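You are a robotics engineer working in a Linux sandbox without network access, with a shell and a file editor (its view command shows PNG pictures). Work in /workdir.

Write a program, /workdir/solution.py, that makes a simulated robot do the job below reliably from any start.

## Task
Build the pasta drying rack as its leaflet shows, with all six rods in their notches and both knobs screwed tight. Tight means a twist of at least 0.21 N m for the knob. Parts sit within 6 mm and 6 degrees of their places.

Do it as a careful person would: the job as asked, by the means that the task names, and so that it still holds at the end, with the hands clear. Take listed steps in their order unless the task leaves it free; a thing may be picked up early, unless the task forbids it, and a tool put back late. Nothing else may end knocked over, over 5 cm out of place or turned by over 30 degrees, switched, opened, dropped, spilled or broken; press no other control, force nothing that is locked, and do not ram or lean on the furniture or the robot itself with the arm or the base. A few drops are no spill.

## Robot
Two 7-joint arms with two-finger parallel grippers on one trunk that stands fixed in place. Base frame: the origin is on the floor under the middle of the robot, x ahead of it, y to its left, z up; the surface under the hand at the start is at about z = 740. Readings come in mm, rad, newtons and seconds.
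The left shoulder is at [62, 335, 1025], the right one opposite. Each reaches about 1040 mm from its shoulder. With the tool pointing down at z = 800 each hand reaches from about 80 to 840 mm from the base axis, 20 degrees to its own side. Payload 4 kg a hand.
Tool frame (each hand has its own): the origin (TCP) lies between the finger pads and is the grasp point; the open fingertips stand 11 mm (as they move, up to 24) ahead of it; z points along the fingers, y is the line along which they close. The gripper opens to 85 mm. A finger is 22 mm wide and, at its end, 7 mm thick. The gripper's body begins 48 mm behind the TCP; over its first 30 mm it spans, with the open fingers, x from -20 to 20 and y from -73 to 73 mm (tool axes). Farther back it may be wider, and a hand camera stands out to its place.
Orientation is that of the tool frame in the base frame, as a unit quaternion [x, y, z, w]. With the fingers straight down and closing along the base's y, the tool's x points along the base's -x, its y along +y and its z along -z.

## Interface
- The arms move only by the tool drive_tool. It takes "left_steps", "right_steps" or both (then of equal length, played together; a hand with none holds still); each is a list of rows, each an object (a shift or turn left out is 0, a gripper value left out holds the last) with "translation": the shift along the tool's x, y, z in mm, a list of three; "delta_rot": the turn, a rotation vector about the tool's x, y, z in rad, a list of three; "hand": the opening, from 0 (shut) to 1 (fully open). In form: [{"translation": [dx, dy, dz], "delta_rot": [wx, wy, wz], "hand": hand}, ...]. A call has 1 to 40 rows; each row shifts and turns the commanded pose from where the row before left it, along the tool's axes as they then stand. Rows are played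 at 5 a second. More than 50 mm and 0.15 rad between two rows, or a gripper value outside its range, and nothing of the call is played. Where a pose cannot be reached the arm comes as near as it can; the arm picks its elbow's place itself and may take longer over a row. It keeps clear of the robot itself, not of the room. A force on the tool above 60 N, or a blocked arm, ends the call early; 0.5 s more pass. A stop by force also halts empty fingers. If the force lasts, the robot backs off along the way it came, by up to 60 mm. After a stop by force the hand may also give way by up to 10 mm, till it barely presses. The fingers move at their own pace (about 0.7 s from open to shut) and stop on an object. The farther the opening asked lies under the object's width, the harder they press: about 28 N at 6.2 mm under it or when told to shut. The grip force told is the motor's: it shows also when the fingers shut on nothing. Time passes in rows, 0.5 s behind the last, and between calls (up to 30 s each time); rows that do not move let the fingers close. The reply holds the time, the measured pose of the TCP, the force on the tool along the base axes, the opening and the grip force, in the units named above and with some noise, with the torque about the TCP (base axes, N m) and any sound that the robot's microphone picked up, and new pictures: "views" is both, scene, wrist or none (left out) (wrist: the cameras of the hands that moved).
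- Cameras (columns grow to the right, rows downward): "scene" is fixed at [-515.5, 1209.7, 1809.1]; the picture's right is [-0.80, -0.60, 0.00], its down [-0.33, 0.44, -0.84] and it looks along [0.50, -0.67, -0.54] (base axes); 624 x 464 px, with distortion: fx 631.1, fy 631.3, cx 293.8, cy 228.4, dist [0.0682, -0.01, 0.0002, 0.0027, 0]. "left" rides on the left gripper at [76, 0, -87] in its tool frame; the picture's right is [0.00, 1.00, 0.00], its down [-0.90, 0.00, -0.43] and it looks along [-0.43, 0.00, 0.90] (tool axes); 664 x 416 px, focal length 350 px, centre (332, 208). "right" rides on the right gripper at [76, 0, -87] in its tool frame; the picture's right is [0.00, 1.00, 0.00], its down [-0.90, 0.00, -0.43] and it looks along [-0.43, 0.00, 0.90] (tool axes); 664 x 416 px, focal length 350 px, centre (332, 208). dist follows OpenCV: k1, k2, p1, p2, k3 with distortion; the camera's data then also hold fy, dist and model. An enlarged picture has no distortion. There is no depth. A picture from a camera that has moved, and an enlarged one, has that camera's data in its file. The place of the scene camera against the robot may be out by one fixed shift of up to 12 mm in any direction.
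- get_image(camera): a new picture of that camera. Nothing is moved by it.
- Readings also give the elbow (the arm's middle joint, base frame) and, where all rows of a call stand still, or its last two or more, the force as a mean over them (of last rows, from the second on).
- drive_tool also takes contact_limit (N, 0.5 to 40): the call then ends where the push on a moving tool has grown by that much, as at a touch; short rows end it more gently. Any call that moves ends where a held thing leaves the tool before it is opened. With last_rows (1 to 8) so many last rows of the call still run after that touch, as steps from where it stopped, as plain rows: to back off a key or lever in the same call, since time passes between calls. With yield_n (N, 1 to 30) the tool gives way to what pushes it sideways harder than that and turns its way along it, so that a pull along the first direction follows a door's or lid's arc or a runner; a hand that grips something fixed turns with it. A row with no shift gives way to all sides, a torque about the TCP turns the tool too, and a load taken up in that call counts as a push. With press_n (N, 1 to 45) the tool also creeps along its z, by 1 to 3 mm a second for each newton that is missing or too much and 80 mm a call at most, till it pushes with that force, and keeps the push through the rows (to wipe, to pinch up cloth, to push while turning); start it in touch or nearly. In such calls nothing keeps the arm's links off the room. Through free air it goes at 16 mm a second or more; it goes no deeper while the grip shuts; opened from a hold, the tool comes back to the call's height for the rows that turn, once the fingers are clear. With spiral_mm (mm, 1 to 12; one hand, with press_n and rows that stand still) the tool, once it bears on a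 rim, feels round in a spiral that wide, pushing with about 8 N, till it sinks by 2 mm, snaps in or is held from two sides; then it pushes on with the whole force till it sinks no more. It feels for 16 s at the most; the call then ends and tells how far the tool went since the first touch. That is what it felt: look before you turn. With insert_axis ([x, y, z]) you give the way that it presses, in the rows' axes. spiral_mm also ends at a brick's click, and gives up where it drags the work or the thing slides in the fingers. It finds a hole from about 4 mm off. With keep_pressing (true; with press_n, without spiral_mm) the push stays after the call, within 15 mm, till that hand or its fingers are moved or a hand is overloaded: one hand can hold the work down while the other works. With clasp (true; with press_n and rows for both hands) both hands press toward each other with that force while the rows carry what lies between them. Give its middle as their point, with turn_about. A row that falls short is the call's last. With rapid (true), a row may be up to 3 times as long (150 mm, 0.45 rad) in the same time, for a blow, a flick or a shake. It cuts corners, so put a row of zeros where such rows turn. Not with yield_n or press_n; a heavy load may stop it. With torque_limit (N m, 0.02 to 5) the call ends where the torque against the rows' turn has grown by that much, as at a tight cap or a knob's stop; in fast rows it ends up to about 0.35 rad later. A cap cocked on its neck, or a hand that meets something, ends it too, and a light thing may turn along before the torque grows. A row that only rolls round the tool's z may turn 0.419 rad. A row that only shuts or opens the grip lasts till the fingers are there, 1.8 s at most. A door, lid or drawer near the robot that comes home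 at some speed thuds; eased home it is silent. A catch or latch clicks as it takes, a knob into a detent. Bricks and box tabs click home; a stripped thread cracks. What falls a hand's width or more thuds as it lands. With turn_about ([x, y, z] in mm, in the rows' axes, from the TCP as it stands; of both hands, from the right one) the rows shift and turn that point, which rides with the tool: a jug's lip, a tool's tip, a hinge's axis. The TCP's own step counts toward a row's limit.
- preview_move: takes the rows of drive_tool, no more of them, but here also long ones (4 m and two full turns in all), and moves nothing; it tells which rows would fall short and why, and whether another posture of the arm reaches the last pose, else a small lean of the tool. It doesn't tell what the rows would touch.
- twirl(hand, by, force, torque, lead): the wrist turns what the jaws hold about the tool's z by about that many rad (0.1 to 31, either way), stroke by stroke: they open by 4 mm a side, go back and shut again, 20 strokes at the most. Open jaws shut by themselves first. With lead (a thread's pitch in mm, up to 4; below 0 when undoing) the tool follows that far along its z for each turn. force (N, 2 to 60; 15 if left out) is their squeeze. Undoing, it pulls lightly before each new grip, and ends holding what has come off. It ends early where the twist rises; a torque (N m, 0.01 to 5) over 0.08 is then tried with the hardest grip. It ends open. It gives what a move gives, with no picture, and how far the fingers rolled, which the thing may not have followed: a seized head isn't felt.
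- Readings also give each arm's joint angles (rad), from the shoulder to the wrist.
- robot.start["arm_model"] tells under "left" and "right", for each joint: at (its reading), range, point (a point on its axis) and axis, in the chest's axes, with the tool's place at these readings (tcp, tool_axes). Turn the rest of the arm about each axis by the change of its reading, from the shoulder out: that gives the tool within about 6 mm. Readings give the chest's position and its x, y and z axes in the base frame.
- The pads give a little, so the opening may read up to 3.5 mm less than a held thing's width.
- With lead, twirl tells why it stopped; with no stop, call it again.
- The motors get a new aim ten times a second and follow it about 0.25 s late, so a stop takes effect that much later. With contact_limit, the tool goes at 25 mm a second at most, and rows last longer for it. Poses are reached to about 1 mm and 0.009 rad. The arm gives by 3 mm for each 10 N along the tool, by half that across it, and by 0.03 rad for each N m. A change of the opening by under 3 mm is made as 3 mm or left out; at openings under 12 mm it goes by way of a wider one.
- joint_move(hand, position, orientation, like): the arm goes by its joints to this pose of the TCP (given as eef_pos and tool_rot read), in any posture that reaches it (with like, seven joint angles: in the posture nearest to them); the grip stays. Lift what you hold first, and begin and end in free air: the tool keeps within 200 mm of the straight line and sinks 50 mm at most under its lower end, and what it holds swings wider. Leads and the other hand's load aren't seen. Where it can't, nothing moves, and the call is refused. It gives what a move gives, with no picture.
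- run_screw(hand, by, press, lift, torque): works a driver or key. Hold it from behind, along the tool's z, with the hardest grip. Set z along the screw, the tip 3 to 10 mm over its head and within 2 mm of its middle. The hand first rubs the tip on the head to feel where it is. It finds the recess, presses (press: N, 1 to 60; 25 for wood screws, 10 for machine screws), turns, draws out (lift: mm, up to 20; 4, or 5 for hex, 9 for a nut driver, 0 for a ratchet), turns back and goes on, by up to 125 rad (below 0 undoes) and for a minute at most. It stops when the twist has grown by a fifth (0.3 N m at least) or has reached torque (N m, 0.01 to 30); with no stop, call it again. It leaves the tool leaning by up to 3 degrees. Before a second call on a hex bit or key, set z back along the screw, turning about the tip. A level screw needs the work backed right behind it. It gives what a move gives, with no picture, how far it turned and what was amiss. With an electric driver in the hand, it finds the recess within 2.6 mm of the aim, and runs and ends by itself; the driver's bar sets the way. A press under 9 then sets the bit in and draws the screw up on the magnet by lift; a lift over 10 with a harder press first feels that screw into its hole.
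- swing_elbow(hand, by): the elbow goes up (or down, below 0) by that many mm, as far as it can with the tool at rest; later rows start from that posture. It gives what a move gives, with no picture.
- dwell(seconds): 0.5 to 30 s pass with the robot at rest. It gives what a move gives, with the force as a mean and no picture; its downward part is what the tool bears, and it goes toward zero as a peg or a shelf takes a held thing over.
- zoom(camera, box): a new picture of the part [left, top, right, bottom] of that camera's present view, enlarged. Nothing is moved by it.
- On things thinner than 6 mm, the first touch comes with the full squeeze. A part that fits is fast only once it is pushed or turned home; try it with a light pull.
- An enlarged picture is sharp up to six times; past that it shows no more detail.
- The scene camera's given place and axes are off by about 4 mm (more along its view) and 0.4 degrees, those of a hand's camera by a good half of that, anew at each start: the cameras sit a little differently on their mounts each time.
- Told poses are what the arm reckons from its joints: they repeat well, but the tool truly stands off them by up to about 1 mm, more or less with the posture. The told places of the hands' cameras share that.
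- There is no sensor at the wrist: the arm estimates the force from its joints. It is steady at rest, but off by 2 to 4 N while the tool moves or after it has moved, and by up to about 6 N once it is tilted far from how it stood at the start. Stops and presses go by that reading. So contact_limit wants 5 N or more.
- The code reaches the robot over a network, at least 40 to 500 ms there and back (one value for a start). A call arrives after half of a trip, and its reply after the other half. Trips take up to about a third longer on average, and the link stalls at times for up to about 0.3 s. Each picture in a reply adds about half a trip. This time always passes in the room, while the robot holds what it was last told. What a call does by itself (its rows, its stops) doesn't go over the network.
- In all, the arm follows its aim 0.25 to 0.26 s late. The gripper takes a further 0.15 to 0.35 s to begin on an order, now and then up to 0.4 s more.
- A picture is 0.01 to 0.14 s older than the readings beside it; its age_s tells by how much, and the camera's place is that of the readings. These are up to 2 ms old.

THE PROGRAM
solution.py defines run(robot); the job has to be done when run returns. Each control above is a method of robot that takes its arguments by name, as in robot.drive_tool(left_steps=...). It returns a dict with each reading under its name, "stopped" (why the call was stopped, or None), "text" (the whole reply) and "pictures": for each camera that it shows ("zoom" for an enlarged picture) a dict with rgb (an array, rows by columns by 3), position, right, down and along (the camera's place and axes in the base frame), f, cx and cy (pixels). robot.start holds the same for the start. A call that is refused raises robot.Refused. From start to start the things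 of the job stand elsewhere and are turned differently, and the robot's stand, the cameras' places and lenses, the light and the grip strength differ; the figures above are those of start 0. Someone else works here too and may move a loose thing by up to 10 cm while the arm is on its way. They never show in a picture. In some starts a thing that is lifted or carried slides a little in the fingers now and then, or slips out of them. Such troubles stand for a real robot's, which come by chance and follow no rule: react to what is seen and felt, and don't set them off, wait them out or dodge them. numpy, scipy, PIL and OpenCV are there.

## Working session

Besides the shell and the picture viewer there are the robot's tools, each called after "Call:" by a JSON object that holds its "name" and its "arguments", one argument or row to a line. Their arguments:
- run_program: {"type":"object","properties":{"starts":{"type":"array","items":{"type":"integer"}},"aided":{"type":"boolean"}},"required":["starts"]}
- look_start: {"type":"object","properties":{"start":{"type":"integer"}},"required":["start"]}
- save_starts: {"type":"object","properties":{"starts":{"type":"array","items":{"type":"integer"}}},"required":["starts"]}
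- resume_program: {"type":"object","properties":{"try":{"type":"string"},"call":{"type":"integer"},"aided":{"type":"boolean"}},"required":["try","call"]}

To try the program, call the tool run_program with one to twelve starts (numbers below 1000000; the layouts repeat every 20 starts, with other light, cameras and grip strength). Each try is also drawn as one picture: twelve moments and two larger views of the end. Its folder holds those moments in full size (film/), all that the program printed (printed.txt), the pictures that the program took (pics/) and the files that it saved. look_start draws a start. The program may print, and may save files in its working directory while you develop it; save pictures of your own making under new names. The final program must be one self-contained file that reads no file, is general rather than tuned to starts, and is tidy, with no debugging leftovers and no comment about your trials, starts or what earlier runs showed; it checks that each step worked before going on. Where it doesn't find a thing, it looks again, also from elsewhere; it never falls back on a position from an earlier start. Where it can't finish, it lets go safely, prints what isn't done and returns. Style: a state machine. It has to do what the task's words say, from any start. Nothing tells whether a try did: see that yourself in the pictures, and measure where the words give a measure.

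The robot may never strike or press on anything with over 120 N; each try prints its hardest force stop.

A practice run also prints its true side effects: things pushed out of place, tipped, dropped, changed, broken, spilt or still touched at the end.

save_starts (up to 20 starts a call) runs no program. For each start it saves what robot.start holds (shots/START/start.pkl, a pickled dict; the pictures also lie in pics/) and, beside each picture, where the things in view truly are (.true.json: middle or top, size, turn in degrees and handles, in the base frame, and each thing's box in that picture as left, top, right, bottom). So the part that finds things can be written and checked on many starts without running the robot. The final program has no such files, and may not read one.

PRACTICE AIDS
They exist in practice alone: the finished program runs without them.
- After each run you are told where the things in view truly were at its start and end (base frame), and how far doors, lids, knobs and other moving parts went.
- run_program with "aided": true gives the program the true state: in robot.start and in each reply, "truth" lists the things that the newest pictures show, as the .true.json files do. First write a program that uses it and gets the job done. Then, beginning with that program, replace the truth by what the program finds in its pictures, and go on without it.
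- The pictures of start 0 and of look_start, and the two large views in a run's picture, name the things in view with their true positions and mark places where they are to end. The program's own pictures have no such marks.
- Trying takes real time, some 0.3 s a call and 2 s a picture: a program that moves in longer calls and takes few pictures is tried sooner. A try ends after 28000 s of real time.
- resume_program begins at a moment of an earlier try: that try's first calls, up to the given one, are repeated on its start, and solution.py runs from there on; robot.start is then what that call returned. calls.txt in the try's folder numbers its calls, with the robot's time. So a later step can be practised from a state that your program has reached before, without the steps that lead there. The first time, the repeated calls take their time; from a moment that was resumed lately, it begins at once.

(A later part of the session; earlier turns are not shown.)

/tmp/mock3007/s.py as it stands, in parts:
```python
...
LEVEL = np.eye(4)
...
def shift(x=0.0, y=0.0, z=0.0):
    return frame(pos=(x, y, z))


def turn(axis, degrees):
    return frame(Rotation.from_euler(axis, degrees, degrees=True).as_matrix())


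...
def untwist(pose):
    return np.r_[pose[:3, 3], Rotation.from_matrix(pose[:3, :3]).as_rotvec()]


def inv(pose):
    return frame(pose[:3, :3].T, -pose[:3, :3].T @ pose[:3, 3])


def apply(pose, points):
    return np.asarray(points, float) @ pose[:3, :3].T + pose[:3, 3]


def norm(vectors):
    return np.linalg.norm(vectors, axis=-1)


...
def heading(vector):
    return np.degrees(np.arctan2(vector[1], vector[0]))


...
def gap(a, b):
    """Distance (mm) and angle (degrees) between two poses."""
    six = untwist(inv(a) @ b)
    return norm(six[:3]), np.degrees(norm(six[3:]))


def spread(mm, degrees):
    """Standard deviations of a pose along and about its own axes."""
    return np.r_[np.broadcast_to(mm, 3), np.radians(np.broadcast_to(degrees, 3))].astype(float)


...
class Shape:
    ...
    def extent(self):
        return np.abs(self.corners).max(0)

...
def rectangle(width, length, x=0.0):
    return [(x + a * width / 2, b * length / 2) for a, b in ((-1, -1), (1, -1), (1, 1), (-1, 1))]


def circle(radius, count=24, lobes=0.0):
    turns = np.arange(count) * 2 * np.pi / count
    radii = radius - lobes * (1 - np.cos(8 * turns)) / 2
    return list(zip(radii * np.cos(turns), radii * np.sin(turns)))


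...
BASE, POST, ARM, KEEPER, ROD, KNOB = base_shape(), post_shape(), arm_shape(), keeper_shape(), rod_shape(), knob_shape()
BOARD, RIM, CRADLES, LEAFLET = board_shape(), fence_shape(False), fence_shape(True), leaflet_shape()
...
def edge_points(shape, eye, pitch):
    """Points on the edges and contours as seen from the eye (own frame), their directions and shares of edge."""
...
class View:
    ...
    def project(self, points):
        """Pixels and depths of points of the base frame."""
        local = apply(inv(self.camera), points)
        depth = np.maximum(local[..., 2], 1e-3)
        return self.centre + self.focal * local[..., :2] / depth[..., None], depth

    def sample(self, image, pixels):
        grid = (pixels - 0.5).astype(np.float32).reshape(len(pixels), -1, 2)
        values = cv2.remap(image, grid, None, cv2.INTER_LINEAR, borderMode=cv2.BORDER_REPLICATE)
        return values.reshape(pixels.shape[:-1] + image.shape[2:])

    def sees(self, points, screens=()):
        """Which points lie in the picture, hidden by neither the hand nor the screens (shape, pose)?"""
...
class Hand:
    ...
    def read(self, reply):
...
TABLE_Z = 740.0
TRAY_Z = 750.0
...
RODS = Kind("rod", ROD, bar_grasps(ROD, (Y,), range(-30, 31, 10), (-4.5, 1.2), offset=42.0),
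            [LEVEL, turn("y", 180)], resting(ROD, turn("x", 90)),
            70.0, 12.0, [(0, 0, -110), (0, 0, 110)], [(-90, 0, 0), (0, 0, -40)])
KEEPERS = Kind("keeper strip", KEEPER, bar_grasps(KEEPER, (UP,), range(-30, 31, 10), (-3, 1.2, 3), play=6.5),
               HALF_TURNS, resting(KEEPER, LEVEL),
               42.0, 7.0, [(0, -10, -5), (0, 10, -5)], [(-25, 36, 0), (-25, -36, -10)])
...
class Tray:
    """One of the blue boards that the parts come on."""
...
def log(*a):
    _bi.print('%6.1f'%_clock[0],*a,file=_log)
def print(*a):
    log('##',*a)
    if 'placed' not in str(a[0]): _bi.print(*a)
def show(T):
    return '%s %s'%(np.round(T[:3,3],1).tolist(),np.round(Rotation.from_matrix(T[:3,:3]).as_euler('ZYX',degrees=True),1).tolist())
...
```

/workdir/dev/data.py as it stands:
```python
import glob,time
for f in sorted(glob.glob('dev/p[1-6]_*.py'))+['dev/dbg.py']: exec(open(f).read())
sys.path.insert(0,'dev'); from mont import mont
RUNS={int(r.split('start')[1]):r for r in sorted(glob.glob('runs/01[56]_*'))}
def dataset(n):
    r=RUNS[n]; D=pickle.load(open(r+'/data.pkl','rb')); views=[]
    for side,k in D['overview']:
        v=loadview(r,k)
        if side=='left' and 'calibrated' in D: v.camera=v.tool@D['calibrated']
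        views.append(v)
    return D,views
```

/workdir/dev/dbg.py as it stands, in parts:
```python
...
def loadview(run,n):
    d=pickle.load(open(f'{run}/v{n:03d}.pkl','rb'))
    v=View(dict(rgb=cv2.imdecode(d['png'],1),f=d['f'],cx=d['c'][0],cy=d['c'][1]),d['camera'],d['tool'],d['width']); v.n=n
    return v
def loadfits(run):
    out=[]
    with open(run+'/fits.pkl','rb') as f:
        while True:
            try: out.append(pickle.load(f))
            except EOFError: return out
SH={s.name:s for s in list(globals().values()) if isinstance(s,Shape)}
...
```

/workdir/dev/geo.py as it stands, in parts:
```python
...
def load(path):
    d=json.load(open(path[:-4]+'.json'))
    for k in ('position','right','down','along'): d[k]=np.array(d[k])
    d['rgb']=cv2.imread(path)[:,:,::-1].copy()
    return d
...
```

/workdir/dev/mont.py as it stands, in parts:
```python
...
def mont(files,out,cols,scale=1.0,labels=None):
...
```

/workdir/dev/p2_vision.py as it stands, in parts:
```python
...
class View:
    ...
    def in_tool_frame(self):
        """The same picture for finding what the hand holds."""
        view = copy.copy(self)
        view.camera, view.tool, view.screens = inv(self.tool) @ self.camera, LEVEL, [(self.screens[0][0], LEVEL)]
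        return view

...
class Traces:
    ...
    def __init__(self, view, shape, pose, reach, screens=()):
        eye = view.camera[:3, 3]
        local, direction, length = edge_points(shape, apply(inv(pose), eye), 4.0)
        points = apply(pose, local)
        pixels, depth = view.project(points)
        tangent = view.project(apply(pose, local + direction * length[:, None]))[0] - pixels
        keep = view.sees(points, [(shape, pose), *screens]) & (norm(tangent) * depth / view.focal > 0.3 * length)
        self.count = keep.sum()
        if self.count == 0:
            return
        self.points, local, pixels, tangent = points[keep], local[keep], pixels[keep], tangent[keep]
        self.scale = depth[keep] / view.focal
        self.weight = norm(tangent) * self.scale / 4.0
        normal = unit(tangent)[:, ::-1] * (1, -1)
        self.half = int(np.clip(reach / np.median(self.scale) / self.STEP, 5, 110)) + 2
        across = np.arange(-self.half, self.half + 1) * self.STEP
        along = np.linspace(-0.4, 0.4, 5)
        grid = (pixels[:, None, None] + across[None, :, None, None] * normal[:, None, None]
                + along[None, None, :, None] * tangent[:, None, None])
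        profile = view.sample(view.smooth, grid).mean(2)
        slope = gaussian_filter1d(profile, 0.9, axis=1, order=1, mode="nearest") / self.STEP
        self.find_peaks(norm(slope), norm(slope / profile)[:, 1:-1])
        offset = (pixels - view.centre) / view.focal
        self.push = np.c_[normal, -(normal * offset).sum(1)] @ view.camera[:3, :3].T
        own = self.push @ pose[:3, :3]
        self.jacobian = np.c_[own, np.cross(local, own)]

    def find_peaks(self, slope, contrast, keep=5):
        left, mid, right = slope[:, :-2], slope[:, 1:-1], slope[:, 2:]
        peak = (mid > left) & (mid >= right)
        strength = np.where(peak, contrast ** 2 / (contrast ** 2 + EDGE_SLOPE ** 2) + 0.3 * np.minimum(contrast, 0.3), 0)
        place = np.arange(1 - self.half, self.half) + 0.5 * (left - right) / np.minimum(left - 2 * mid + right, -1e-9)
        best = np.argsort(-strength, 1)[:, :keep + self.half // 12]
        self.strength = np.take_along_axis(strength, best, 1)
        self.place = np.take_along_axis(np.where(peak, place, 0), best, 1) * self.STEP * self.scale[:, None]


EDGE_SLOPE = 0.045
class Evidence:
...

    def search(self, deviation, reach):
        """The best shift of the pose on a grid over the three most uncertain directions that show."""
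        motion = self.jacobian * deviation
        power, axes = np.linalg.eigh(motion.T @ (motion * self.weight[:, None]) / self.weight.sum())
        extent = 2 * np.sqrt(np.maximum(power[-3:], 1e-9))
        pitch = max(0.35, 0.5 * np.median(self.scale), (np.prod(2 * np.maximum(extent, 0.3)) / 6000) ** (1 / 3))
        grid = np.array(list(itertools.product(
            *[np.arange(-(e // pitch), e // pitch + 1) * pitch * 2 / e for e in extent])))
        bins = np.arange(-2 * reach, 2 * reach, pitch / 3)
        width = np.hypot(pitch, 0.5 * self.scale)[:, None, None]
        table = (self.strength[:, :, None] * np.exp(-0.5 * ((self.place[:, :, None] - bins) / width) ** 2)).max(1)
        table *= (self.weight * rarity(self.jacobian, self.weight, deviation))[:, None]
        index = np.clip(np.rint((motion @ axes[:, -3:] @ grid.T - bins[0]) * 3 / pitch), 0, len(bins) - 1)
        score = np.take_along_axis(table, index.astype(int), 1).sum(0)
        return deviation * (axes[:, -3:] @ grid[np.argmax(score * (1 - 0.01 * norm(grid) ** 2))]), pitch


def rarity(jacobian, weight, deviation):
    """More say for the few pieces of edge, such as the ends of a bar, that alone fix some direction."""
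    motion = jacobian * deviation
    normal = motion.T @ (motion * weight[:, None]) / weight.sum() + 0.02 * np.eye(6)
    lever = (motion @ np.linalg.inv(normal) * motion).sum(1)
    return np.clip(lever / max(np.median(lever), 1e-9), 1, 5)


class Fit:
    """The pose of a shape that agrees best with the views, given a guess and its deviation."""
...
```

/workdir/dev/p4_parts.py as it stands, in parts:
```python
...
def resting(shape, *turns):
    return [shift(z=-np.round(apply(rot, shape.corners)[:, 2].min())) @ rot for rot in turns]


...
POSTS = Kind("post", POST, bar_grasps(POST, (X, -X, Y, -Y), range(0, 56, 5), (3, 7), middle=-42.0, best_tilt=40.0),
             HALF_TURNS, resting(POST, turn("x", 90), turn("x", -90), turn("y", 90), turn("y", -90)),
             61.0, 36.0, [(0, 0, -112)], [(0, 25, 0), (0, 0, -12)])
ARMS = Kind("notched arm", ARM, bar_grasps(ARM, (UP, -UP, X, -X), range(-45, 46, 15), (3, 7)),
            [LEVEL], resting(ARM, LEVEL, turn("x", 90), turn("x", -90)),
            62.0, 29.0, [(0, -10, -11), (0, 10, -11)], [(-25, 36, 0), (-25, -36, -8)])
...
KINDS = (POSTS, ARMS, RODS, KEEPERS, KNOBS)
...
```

```bash
cd /workdir; cp dev/p2_vision.py /tmp/p2_grid.py; python3 - <<'E'
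def sub(f,a,b):
    s=open(f).read(); assert s.count(a)==1,(f,a,s.count(a)); open(f,'w').write(s.replace(a,b))
s=open('dev/p2_vision.py').read()
a=s.index('    def search(self'); b=s.index('def rarity')
s=s[:a]+'''    def search(self, deviation, reach):
        """The best change of the pose, by sampling ever more closely around the best changes so far."""
        motion = (self.jacobian * deviation).astype(np.float32)
        say = self.weight * rarity(self.jacobian, self.weight, deviation)
        power, axes = np.linalg.eigh(motion.T @ (motion * say[:, None]) / say.sum())
        power = np.maximum(power, 1e-6)
        finest = max(0.35, 0.45 * np.median(self.scale))
        widths = np.geomspace(max(finest, 0.3 * np.sqrt(power[-1])), finest, 4)
        chance = np.random.default_rng(0)
        samples = np.vstack([np.zeros(6), chance.normal(size=(1500, 6))])
        for width in widths:
            bins = np.arange(-2 * reach, 2 * reach, width / 2, dtype=np.float32)
            blur = np.hypot(width, 0.4 * self.scale).astype(np.float32)[:, None, None]
            table = (self.strength[:, :, None] * np.exp(-0.5 * ((self.place[:, :, None] - bins) / blur) ** 2)).max(1)
            index = np.clip((motion @ samples.T.astype(np.float32) - bins[0]) * (2 / width) + 0.5, 0, len(bins) - 1)
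            score = say @ np.take_along_axis(table, index.astype(int), 1) * (1 - 0.008 * norm(samples) ** 2)
            best = samples[np.argsort(-score)[:30]]
            steps = chance.normal(size=(25, 30, 6)) * np.minimum(0.6 * width / np.sqrt(power), 0.6) @ axes.T
            samples = np.vstack([best, *(best + steps)])
        return deviation * best[0], finest


'''+s[b:]
s=s.replace('''        local, direction, length = edge_points(shape, apply(inv(pose), eye), 4.0)''','''        pitch = max(4.0, 5 * norm(eye - pose[:3, 3]) / view.focal)
        local, direction, length = edge_points(shape, apply(inv(pose), eye), pitch)''')
s=s.replace('''self.STEP * self.scale[:, None]
''','''self.STEP * self.scale[:, None]
        self.strength, self.place = self.strength.astype(np.float32), self.place.astype(np.float32)
''')
open('dev/p2_vision.py','w').write(s)
sub('dev/p4_parts.py','resting(POST, turn("x", 90), turn("x", -90), turn("y", 90), turn("y", -90))','resting(POST, turn("x", 90), turn("y", 90))')
sub('dev/p4_parts.py','resting(ARM, LEVEL, turn("x", 90), turn("x", -90))','resting(ARM, *[turn("y", roll) for roll in (0, 90, -90, 180)])')
E
cat > dev/t9.py <<'E'
# replay logged fits with the present code and compare
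exec(open('dev/data.py').read())
tot=0;n=0
for run in sys.argv[1:]:
  run=glob.glob('runs/'+run+'*')[0]
  for ns,name,guess,dev,pose,scr,sup,held in loadfits(run):
    V=[loadview(run,k) for k in ns]
    for v,k in zip(V,ns):
        d=pickle.load(open(f'{run}/v{k:03d}.pkl','rb'))
        if d['load']: v.screens.append(([K for K in KINDS if K.name==d['load'][0]][0].shape,v.tool@d['load'][1]))
    if held: V=[v.in_tool_frame() for v in V]
    t=time.time(); f=Fit(V,SH[name],guess,dev,[(SH[s],p) for s,p in scr]); tot+=time.time()-t; n+=1
    g=gap(f.pose,pose)
    if g[0]>0.6 or g[1]>1 or abs(f.support-sup)>0.07: print(name,held,ns,untwist(inv(pose)@f.pose)*[1,1,1,57,57,57],'%.2f -> %.2f'%(sup,f.support))
print(n,tot/n)
E
export OMP_NUM_THREADS=1; python3 dev/t9.py 011 014
```

```text
post True [17] [ 0.03 -0.67  0.01  0.43  0.03 -0.  ] 0.93 -> 0.91
post True [18] [ 0.01  1.34  0.88 -0.25 -0.   -0.01] 0.76 -> 0.98
post True [25] [ 0.03  0.82  0.27  0.11  0.01 -0.  ] 1.00 -> 0.99
arm True [39] [-0.08 -0.44 -0.48 -0.71  0.    0.47] 0.82 -> 0.86
rod True [46] [-0.16 -0.22  1.3   0.22  0.1  -0.  ] 0.87 -> 0.86
rod False [50, 51] [ 0.04 -0.16 -1.05 -0.13 -0.02 -0.07] 0.92 -> 0.91
rod True [52] [ 0.01  0.74 -1.06 -0.22 -0.03  0.  ] 0.90 -> 0.93
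rod True [53] [ 0.17  0.62 -0.03  0.57 -0.09  0.  ] 0.91 -> 0.89
arm False [55, 56] [ 0.06  1.75  0.07 -0.02 -0.   -0.16] 0.61 -> 0.58
rod True [59] [-0.03 -0.11  1.19 -0.35 -0.02 -0.  ] 0.92 -> 0.92
rod True [60] [-0.   -0.56  1.38 -0.13  0.01 -0.  ] 0.81 -> 0.85
arm False [62, 63] [ 0.05  0.    0.03  0.   -0.02  0.  ] 0.76 -> 0.86
rod False [71, 72] [ 0.02 -0.78 -1.07 -0.29 -0.02  0.26] 0.88 -> 0.90
rod True [74] [ 0.13  0.59  0.01  0.42 -0.07 -0.  ] 0.80 -> 0.83
rod False [83, 84] [-0.17  0.29 -3.65 -0.22 -0.12 -0.05] 0.81 -> 0.80
arm False [83, 84] [ 0.06  0.05  0.03 -0.06  0.01 -0.29] 0.88 -> 0.73
keeper False [6, 7] [-0.01  2.48  0.05  0.    0.03  0.  ] 0.83 -> 0.95
keeper True [11] [ 0.15 -0.85 -1.43 -3.29 -0.   -0.35] 0.81 -> 0.85
knob False [36] [ 0.84 -0.16 -0.16 -0.83  1.08 18.33] 0.50 -> 0.77
knob False [37] [-0.67  0.6  -0.97 -1.23 -0.7  28.64] 0.57 -> 0.79
keeper False [39, 40] [-0.02  1.61 -0.05 -0.01  0.    0.  ] 0.81 -> 0.81
post False [39, 40] [ 0.1  -1.04 -0.   -0.05  0.01  0.36] 0.85 -> 0.85
153 0.028970646702386197
```

```bash
cd /workdir; cp dev/p6_find.py /tmp/p6_old.py; cat > dev/p6_find.py <<'E'


# ----------------------------------------------------------------------------
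# Finding things on the table
# ----------------------------------------------------------------------------

def ramp(values, low, high):
    return np.clip((values - low) / (high - low), 0, 1)


class Plane:
    """Pictures laid flat on a level plane: for each cell its edge, how light it is and what colour it has."""

    CELL = 2.0
    XS, YS = np.arange(150, 860, CELL), np.arange(-520, 800, CELL)

    def __init__(self, views, z, screens=()):
        points = np.stack(np.broadcast_arrays(self.XS, self.YS[:, None], z), -1)
        layers = sum(self.lay_flat(view, points, screens) for view in views)
        layers /= np.maximum(layers[..., :1], 1)
        left, top, width, height = cv2.boundingRect((layers[..., 0] > 0).astype(np.uint8))
        self.layers = layers[top:top + height + 1, left:left + width + 1]
        self.corner = np.array([self.XS[left], self.YS[top]])
        self.z = z

    @staticmethod
    def lay_flat(view, points, screens):
        coarse = points[1::3, 1::3]
        seen = view.sees(coarse.reshape(-1, 3), screens).reshape(coarse.shape[:2]).astype(np.uint8)
        seen = cv2.resize(cv2.erode(seen, np.ones((2, 2))), points.shape[1::-1], interpolation=cv2.INTER_NEAREST) > 0
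        colour = np.log(view.sample(view.smooth, np.clip(view.project(points)[0], -9, 9999)) - 12)
        gx, gy = (cv2.Sobel(colour, -1, *order) / 8 for order in ((1, 0), (0, 1)))
        power = (gx ** 2 + gy ** 2).sum(-1) + 0.07 ** 2
        warmth, light = colour[..., 0] - colour[..., 2], colour[..., 1]
        if seen.any():
            warmth, light = warmth - np.percentile(warmth[seen], 80), light - np.median(light[seen])
        layers = [seen, (gx ** 2 - gy ** 2).sum(-1) / power, 2 * (gx * gy).sum(-1) / power,
                  ramp(warmth, -0.42, -0.25), ramp(-warmth, 0.48, 0.62) * ramp(light, -0.9, -0.5), light]
        return np.stack(layers, -1).astype(np.float32) * seen[..., None]

    def sweep(self, yaws, scores, count, apart):
        """The best (score, pose) of some score maps over all places and yaws, lying well apart."""
        found = []
        for yaw in yaws:
            rot = turn("z", -yaw)[:2, :2]
            corners = np.array([(0, 0), (1, 0), (0, 1), (1, 1)]) * self.layers.shape[1::-1] @ rot.T
            size = np.ceil(np.ptp(corners, axis=0)).astype(int)
            layers = [cv2.warpAffine(self.layers[..., k:k + 3], np.c_[rot, -corners.min(0)], size) for k in (0, 3)]
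            score = scores(Layers(*cv2.split(layers[0]), *cv2.split(layers[1]), yaw))
            rows, columns = np.nonzero((score >= cv2.dilate(score, np.ones((7, 25)))) & (score > 0.1))
            for k in np.argsort(-score[rows, columns])[:count]:
                x, y = self.corner + self.CELL * ((columns[k], rows[k]) + corners.min(0)) @ rot
                found.append((score[rows[k], columns[k]], shift(x, y, self.z) @ turn("z", yaw)))
        return distinct(found, apart)[:count]


def distinct(found, apart):
    """The best of scored poses, leaving out those within apart = (along, across, degrees) of a better one."""
    kept = []
    for score, pose in sorted(found, key=lambda each: -each[0]):
        offsets = [inv(other) @ pose for _, other in kept]
        if not any((np.abs([*each[:2, 3], np.degrees(np.arcsin(each[1, 0]))]) <= apart).all() for each in offsets):
            kept.append((score, pose))
    return kept


class Layers:
    """A plane's maps, turned so that a yaw runs along their rows. What no picture shows counts as undecided."""

    def __init__(self, seen, cos, sin, wood, blue, light, yaw):
        edge = cos * np.float32(np.cos(np.radians(2 * yaw))) + sin * np.float32(np.sin(np.radians(2 * yaw)))
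        unseen = 1 - seen
        self.along = cv2.dilate(np.maximum(-edge, 0), np.ones((2, 1))) + 0.25 * unseen
        self.across = cv2.dilate(np.maximum(edge, 0), np.ones((1, 2))) + 0.25 * unseen
        self.seen, self.wood, self.blue, self.light = seen, wood + 0.5 * unseen, blue + 0.3 * unseen, light

    @staticmethod
    def mean(layer, length, width, *offsets):
        """The mean over a rectangle round each cell, or one map for each offset (mm) of the rectangle."""
        mean = cv2.blur(layer, [2 * int(side / Plane.CELL / 2) + 1 for side in (length, width)])
        return [cv2.warpAffine(mean, np.array([(1, 0, -x / Plane.CELL), (0, 1, -y / Plane.CELL)]), mean.shape[::-1])
                for x, y in offsets] or mean

    def outline(self, length, width, slack=0):
        """How well the sides and ends of a rectangle show."""
        sides = self.mean(self.along, 0.85 * length, 0, (0, width / 2), (0, -width / 2))
        across = cv2.dilate(self.across, np.ones((1, int(2 * slack / Plane.CELL) + 1)))
        ends = self.mean(across, 0, 0.8 * width, (length / 2, 0), (-length / 2, 0))
        return np.sqrt(np.abs(sides[0] * sides[1])) * (0.4 + 0.3 * (ends[0] + ends[1]))

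    def base(self):
        return self.outline(280, 170, 2) * self.mean(self.wood, 270, 160)

    def board(self):
        return self.outline(330, 260, 2) * ramp(self.mean(self.blue, 320, 250), 0.05, 0.35)

    def bar(self):
        return np.max([self.outline(222, width, 8) * self.mean(self.wood, 200, width - 5) ** 2
                       for width in (12, 19, 26, 34)], 0)

    def leaflet(self):
        """Its lower edge runs across the rows, with the table before it and at both ends."""
        front, sheet = self.mean(self.wood, 12, 400, (-9, 0), (9, 0))
        ends = self.mean(self.wood, 12, 30, (9, 228), (9, -228))
        table = self.mean(self.wood, 40, 60, (-25, 0))[0]
        return np.maximum(front - sheet, 0) * (1 + ends[0] + ends[1]) / 3 * table * (1 - self.mean(self.blue, 40, 400, (25, 0))[0])

    def knob(self):
        inside = self.mean(self.light, 18, 18)
        darker = [ramp(ring - inside, 0, 0.3) for ring in self.mean(self.light, 6, 6, *circle(25, 12))]
        return np.mean(darker, 0) * (1 - self.mean(self.wood, 18, 18)) * self.mean(self.seen, 30, 30) ** 2


def best_fit(views, shape, guesses, mm, degrees, screens):
    """The best of the fits from these guesses, (place, turn); mm and degrees are deviations in the place's axes."""
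    fits = []
    for place, rot in guesses:
        own = np.abs(rot[:3, :3].T)
        deviation = spread(np.sqrt(own ** 2 @ np.square(mm)), np.sqrt(own ** 2 @ np.square(degrees)))
        fits.append(Fit(views, shape, place @ rot, deviation, screens))
    return max(fits, key=lambda fit: fit.support * min(fit.length / shape.extent.max() / 4, 1))


def find_boards(views):
    boards = [best_fit(views, BOARD, [(pose, LEVEL)], (4, 4, 1.5), (0.2, 0.2, 1.5), ())
              for _, pose in Plane(views, TRAY_Z).sweep(np.arange(-21, 22, 1.5), Layers.board, 2, (250, 200, 90))]
    poses = sorted((fit.pose for fit in boards if fit.support > 0.45), key=lambda pose: pose[1, 3])
    return [Tray(pose, fence) for pose, fence in zip(poses, (CRADLES, RIM))]


def find_leaflet(views):
    found = Plane(views, TABLE_Z).sweep(np.arange(-36, 37, 1.5), Layers.leaflet, 6, (60, 300, 90))
    return next((pose @ turn("z", -90) @ turn("x", -29) for _, pose in found if pose[0, 3] > 520), None)


def find_base(views, screens):
    found = Plane(views, TABLE_Z + 18, screens).sweep(np.arange(0, 180, 1.5), Layers.base, 3, (40, 40, 15))
    fits = [best_fit(views, BASE, [(pose @ shift(z=36), LEVEL)], (4, 4, 1.5), (0.2, 0.2, 1.5), screens) for _, pose in found]
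    return max(fits, key=lambda fit: fit.support, default=None)


def bar_places(views, screens):
    """Where some bar seems to lie, likeliest first: its top's middle, x along it."""
    found = []
    for view in views:
        found += Plane([view], TRAY_Z + 19, screens).sweep(range(0, 180, 2), Layers.bar, 16, (70, 12, 12))
    return [pose for _, pose in distinct(found, (25, 10, 6))]


def lying(kind):
    """A bar's ways to lie with its top in the origin and its length along x."""
    long = np.argmax(kind.shape.extent)
    turns = [turn("z", flip - heading(rest[:3, long])) @ shift(z=-2 * rest[2, 3]) @ rest
             for rest in kind.rests for flip in (0, 180)]
    return turns[:1] if kind in (RODS, KEEPERS) else turns
E
cat > dev/t10.py <<'E'
exec(open('dev/data.py').read())
def err(pose,t,dyaw=0,mod=180): return '%.0f,%.0f,%.1f'%(*(pose[:2,3]-t['centre'][:2]),(heading(pose[:3,0])-t['yaw']-dyaw+mod/2)%mod-mod/2)
for n in (list(map(int,sys.argv[1:])) or RUNS):
    D,V=dataset(n); T={t['name']:t for t in D['truth']}; t0=time.time(); out=[n]
    B=find_boards(V); out+=['boards']+[err(b.pose,T[k],90) if k in T else '?' for b,k in zip(B,('rod board','post board'))]
    L=find_leaflet(V); out+=['leaf',err(L@turn('x',29)@shift(0,96,0),T['pasta rack leaflet']) if 'pasta rack leaflet' in T and L is not None else None]
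    f=find_base(V,[(LEAFLET,L)]); out+=['base',err(f.pose,T['rack base']),'%.2f'%f.support,'%.1fs'%(time.time()-t0)]
    scr=[(LEAFLET,L),(BASE,f.pose)]
    K=Plane(V,760,scr).sweep([0],Layers.knob,4,(25,25,90))
    out+=['knobs']+['%.2f(%.0f)'%(s,min(norm(p[:2,3]-t['centre'][:2]) for t in D['truth'] if t['name']=='knob')) for s,p in K]
    print(*out,flush=True)
E
export OMP_NUM_THREADS=1; python3 dev/t10.py
```

```text
20 boards 0,-1,0.5 -1,-0,0.0 leaf -1,-2,-0.5 base 0,-0,0.1 0.70 8.1s knobs 1.00(566) 1.00(12)
21 boards 5,1,-0.5 0,1,-0.1 leaf 0,-2,0.5 base 1,0,0.2 0.55 7.5s knobs 1.00(1)
23 boards -1,0,0.1 -0,1,0.0 leaf -1,-0,0.5 base 1,1,0.0 0.66 7.8s knobs 0.99(2) 0.99(436) 0.98(442) 0.97(598)
24 boards -1,-1,-0.2 -1,0,0.2 leaf -1,-2,-0.5 base -0,-0,0.5 0.72 7.0s knobs 1.00(10)
22 boards 1,1,-0.1 -1,3,0.4 leaf -2,-0,0.0 base -0,3,0.3 0.58 7.9s knobs 1.00(5)
25 boards -5,2,0.3 0,2,0.3 leaf 1,-3,-0.5 base 1,2,-0.5 0.60 7.8s knobs 1.00(7)
26 boards -1,0,0.2 0,2,-0.1 leaf -0,2,0.0 base 0,1,0.2 0.63 7.8s knobs 1.00(5)
27 boards -1,0,0.2 -1,0,-0.2 leaf -2,-0,-0.5 base -0,0,-0.2 0.66 7.7s knobs 1.00(4)
28 boards -2,-1,0.1 -3,1,0.0 leaf -4,3,0.0 base -1,-1,-0.1 0.59 7.5s knobs 1.00(4)
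29 boards 1,1,0.4 -1,-0,0.2 leaf -1,-3,0.0 base 1,-0,-0.4 0.61 7.3s knobs 1.00(6)
30 boards 0,-1,-0.5 0,0,-0.4 leaf -1,-2,0.0 base 1,-0,0.4 0.75 7.2s knobs 1.00(11)
31 boards -1,-1,0.6 -1,-0,-0.4 leaf -2,-2,-1.0 base 0,-1,0.6 0.62 7.3s knobs 1.00(510) 1.00(5)
32 boards 0,-1,0.6 -1,0,0.1 leaf -1,-1,-1.0 base 0,-1,0.6 0.64 7.7s knobs 1.00(9)
33 boards -6,-1,-0.5 1,-2,0.2 leaf -1,-1,0.0 base 2,-3,-0.2 0.56 7.8s knobs 1.00(16)
34 boards 1,1,0.4 -1,1,-0.3 leaf -2,3,-1.0 base 1,1,0.3 0.66 7.9s knobs 1.00(2)
36 boards -1,0,0.3 -1,2,-0.0 leaf 4,18,-1.0 base 1,0,0.6 0.58 7.7s knobs 1.00(6)<string>:62: RuntimeWarning: invalid value encountered in arcsin
```

```bash
cd /workdir; python3 - <<'E'
def sub(f,a,b):
    s=open(f).read(); assert s.count(a)==1,(f,a,s.count(a)); open(f,'w').write(s.replace(a,b))
f='dev/p6_find.py'
sub(f,'''        darker = [ramp(ring - inside, 0, 0.3) for ring in self.mean(self.light, 6, 6, *circle(25, 12))]
        return np.mean(darker, 0) * (1 - self.mean(self.wood, 18, 18)) * self.mean(self.seen, 30, 30) ** 2''','''        darker = np.tanh(3 * (self.mean(self.light, 6, 6, *circle(25, 12)) - inside)).mean(0)
        table = ramp(self.mean(self.wood + self.blue, 80, 80), 0.2, 0.55)
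        return darker * table * (1 - self.mean(self.wood, 18, 18)) * self.mean(self.seen, 24, 24) ** 2''')
sub(f,'np.degrees(np.arcsin(each[1, 0]))]','np.degrees(np.arctan(each[1, 0] / (each[0, 0] + 1e-9)))]')
sub(f,'inside = self.mean(self.light, 18, 18)','inside = self.mean(self.light, 22, 22)')
E
cat > /tmp/a.py <<'E'
exec(open('dev/data.py').read())
ims=[]
for n in RUNS:
    D,V=dataset(n); T={t['name']:t for t in D['truth']}
    scr=[(BASE,shift(*T['rack base']['centre'][:2],794)@turn('z',T['rack base']['yaw']))]
    if 'pasta rack leaflet' in T: t=T['pasta rack leaflet']; scr+=[(LEAFLET,shift(*t['centre'][:2],740)@turn('z',t['yaw'])@shift(0,-96,0)@turn('x',-29))]
    P=Plane(V,760,scr); K=P.sweep([0],Layers.knob,5,(25,25,90))
    print(n,*['%.2f(%.0f)'%(s,min(norm(p[:2,3]-t['centre'][:2]) for t in D['truth'] if t['name']=='knob')) for s,p in K])
    im=np.zeros((660,355,3),np.uint8); l=P.layers; c=np.clip(np.stack([l[...,4]*60+l[...,5]*100+120,l[...,5]*100+120,l[...,3]*60+l[...,5]*100+120],-1)*l[...,:1],0,255).astype(np.uint8)
    x0,y0=((P.corner-(150,-520))/2).astype(int); im[y0:y0+c.shape[0],x0:x0+c.shape[1]]=c
    for s,p in K: cv2.circle(im,((p[:2,3]-(150,-520))/2).astype(int),14,(0,int(255*s),int(255*(1-s))),2)
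    ims.append(np.ascontiguousarray(im.transpose(1,0,2)[::-1,::-1]))
mont(ims[:6],'dev/m1.png',2,1,list(RUNS))
E
python3 /tmp/a.py
```

```text
20 0.98(9) 0.92(6) 0.85(566) 0.84(402) 0.83(611)
21 1.00(3) 0.97(3) 0.83(703) 0.83(539) 0.82(544)
23 0.97(0) 0.89(5) 0.88(596) 0.88(600) 0.87(440)
24 0.98(6) 0.89(435) 0.85(405) 0.83(3) 0.83(444)
22 0.97(6) 0.97(5) 0.86(695) 0.86(726) 0.86(532)
25 0.97(4) 0.86(3) 0.84(382) 0.83(569) 0.83(572)
26 0.97(4) 0.94(4) 0.89(759) 0.85(735) 0.85(540)
27 0.95(3) 0.86(594) 0.85(590) 0.85(397) 0.84(438)
28 0.97(4) 0.89(1) 0.87(434) 0.86(588) 0.81(429)
29 0.96(6) 0.88(2) 0.87(399) 0.84(572) 0.84(395)
30 0.99(6) 0.89(410) 0.87(407) 0.86(385) 0.85(376)
31 0.95(6) 0.94(3) 0.89(510) 0.84(726) 0.83(542)
32 0.98(4) 0.94(3) 0.89(655) 0.88(452) 0.87(601)
33 0.98(9) 0.97(9) 0.83(567) 0.83(730) 0.82(770)
34 0.96(6) 0.89(4) 0.86(638) 0.84(609) 0.83(581)
36 0.98(2) 0.98(4) 0.86(742) 0.84(534) 0.83(729)
```

View /workdir/dev/m1.png

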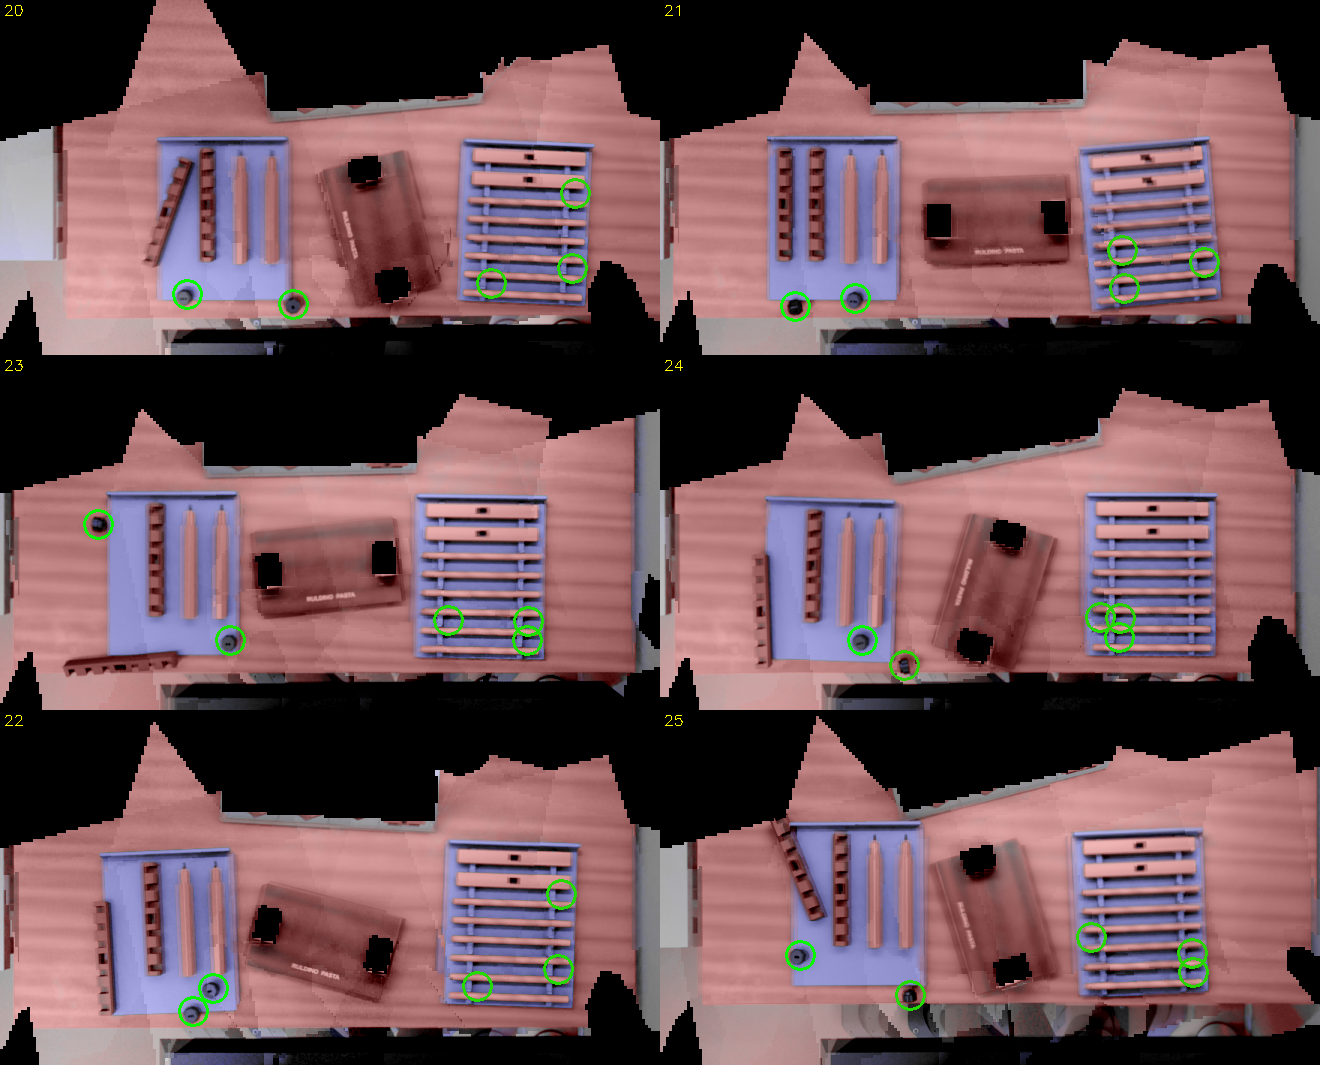

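```bash
cd /workdir; ls; ls dev; wc -l dev/p*.py
```

```text
__pycache__
dev
pics
runs
shots
solution.py
start0
build.sh
collect.py
data.py
dbg.py
devhooks.py
exp1.py
geo.py
jobhooks.py
lay.py
lib0.py
m1.png
m2.png
mock.py
mont.py
ov.py
p1_geometry.py
p2_vision.py
p3_arm.py
p4_parts.py
p5_plan.py
p6_find.py
p7_job.py
patch.py
pre.py
resume.sh
t1.py
t10.py
t2.py
t3.py
t4.py
t5.py
t6.py
t7.py
t8.py
t9.py
  275 dev/p1_geometry.py
  167 dev/p2_vision.py
  237 dev/p3_arm.py
  149 dev/p4_parts.py
  305 dev/p5_plan.py
  156 dev/p6_find.py
  272 dev/p7_job.py
   10 dev/patch.py
    3 dev/pre.py
 1574 total
```

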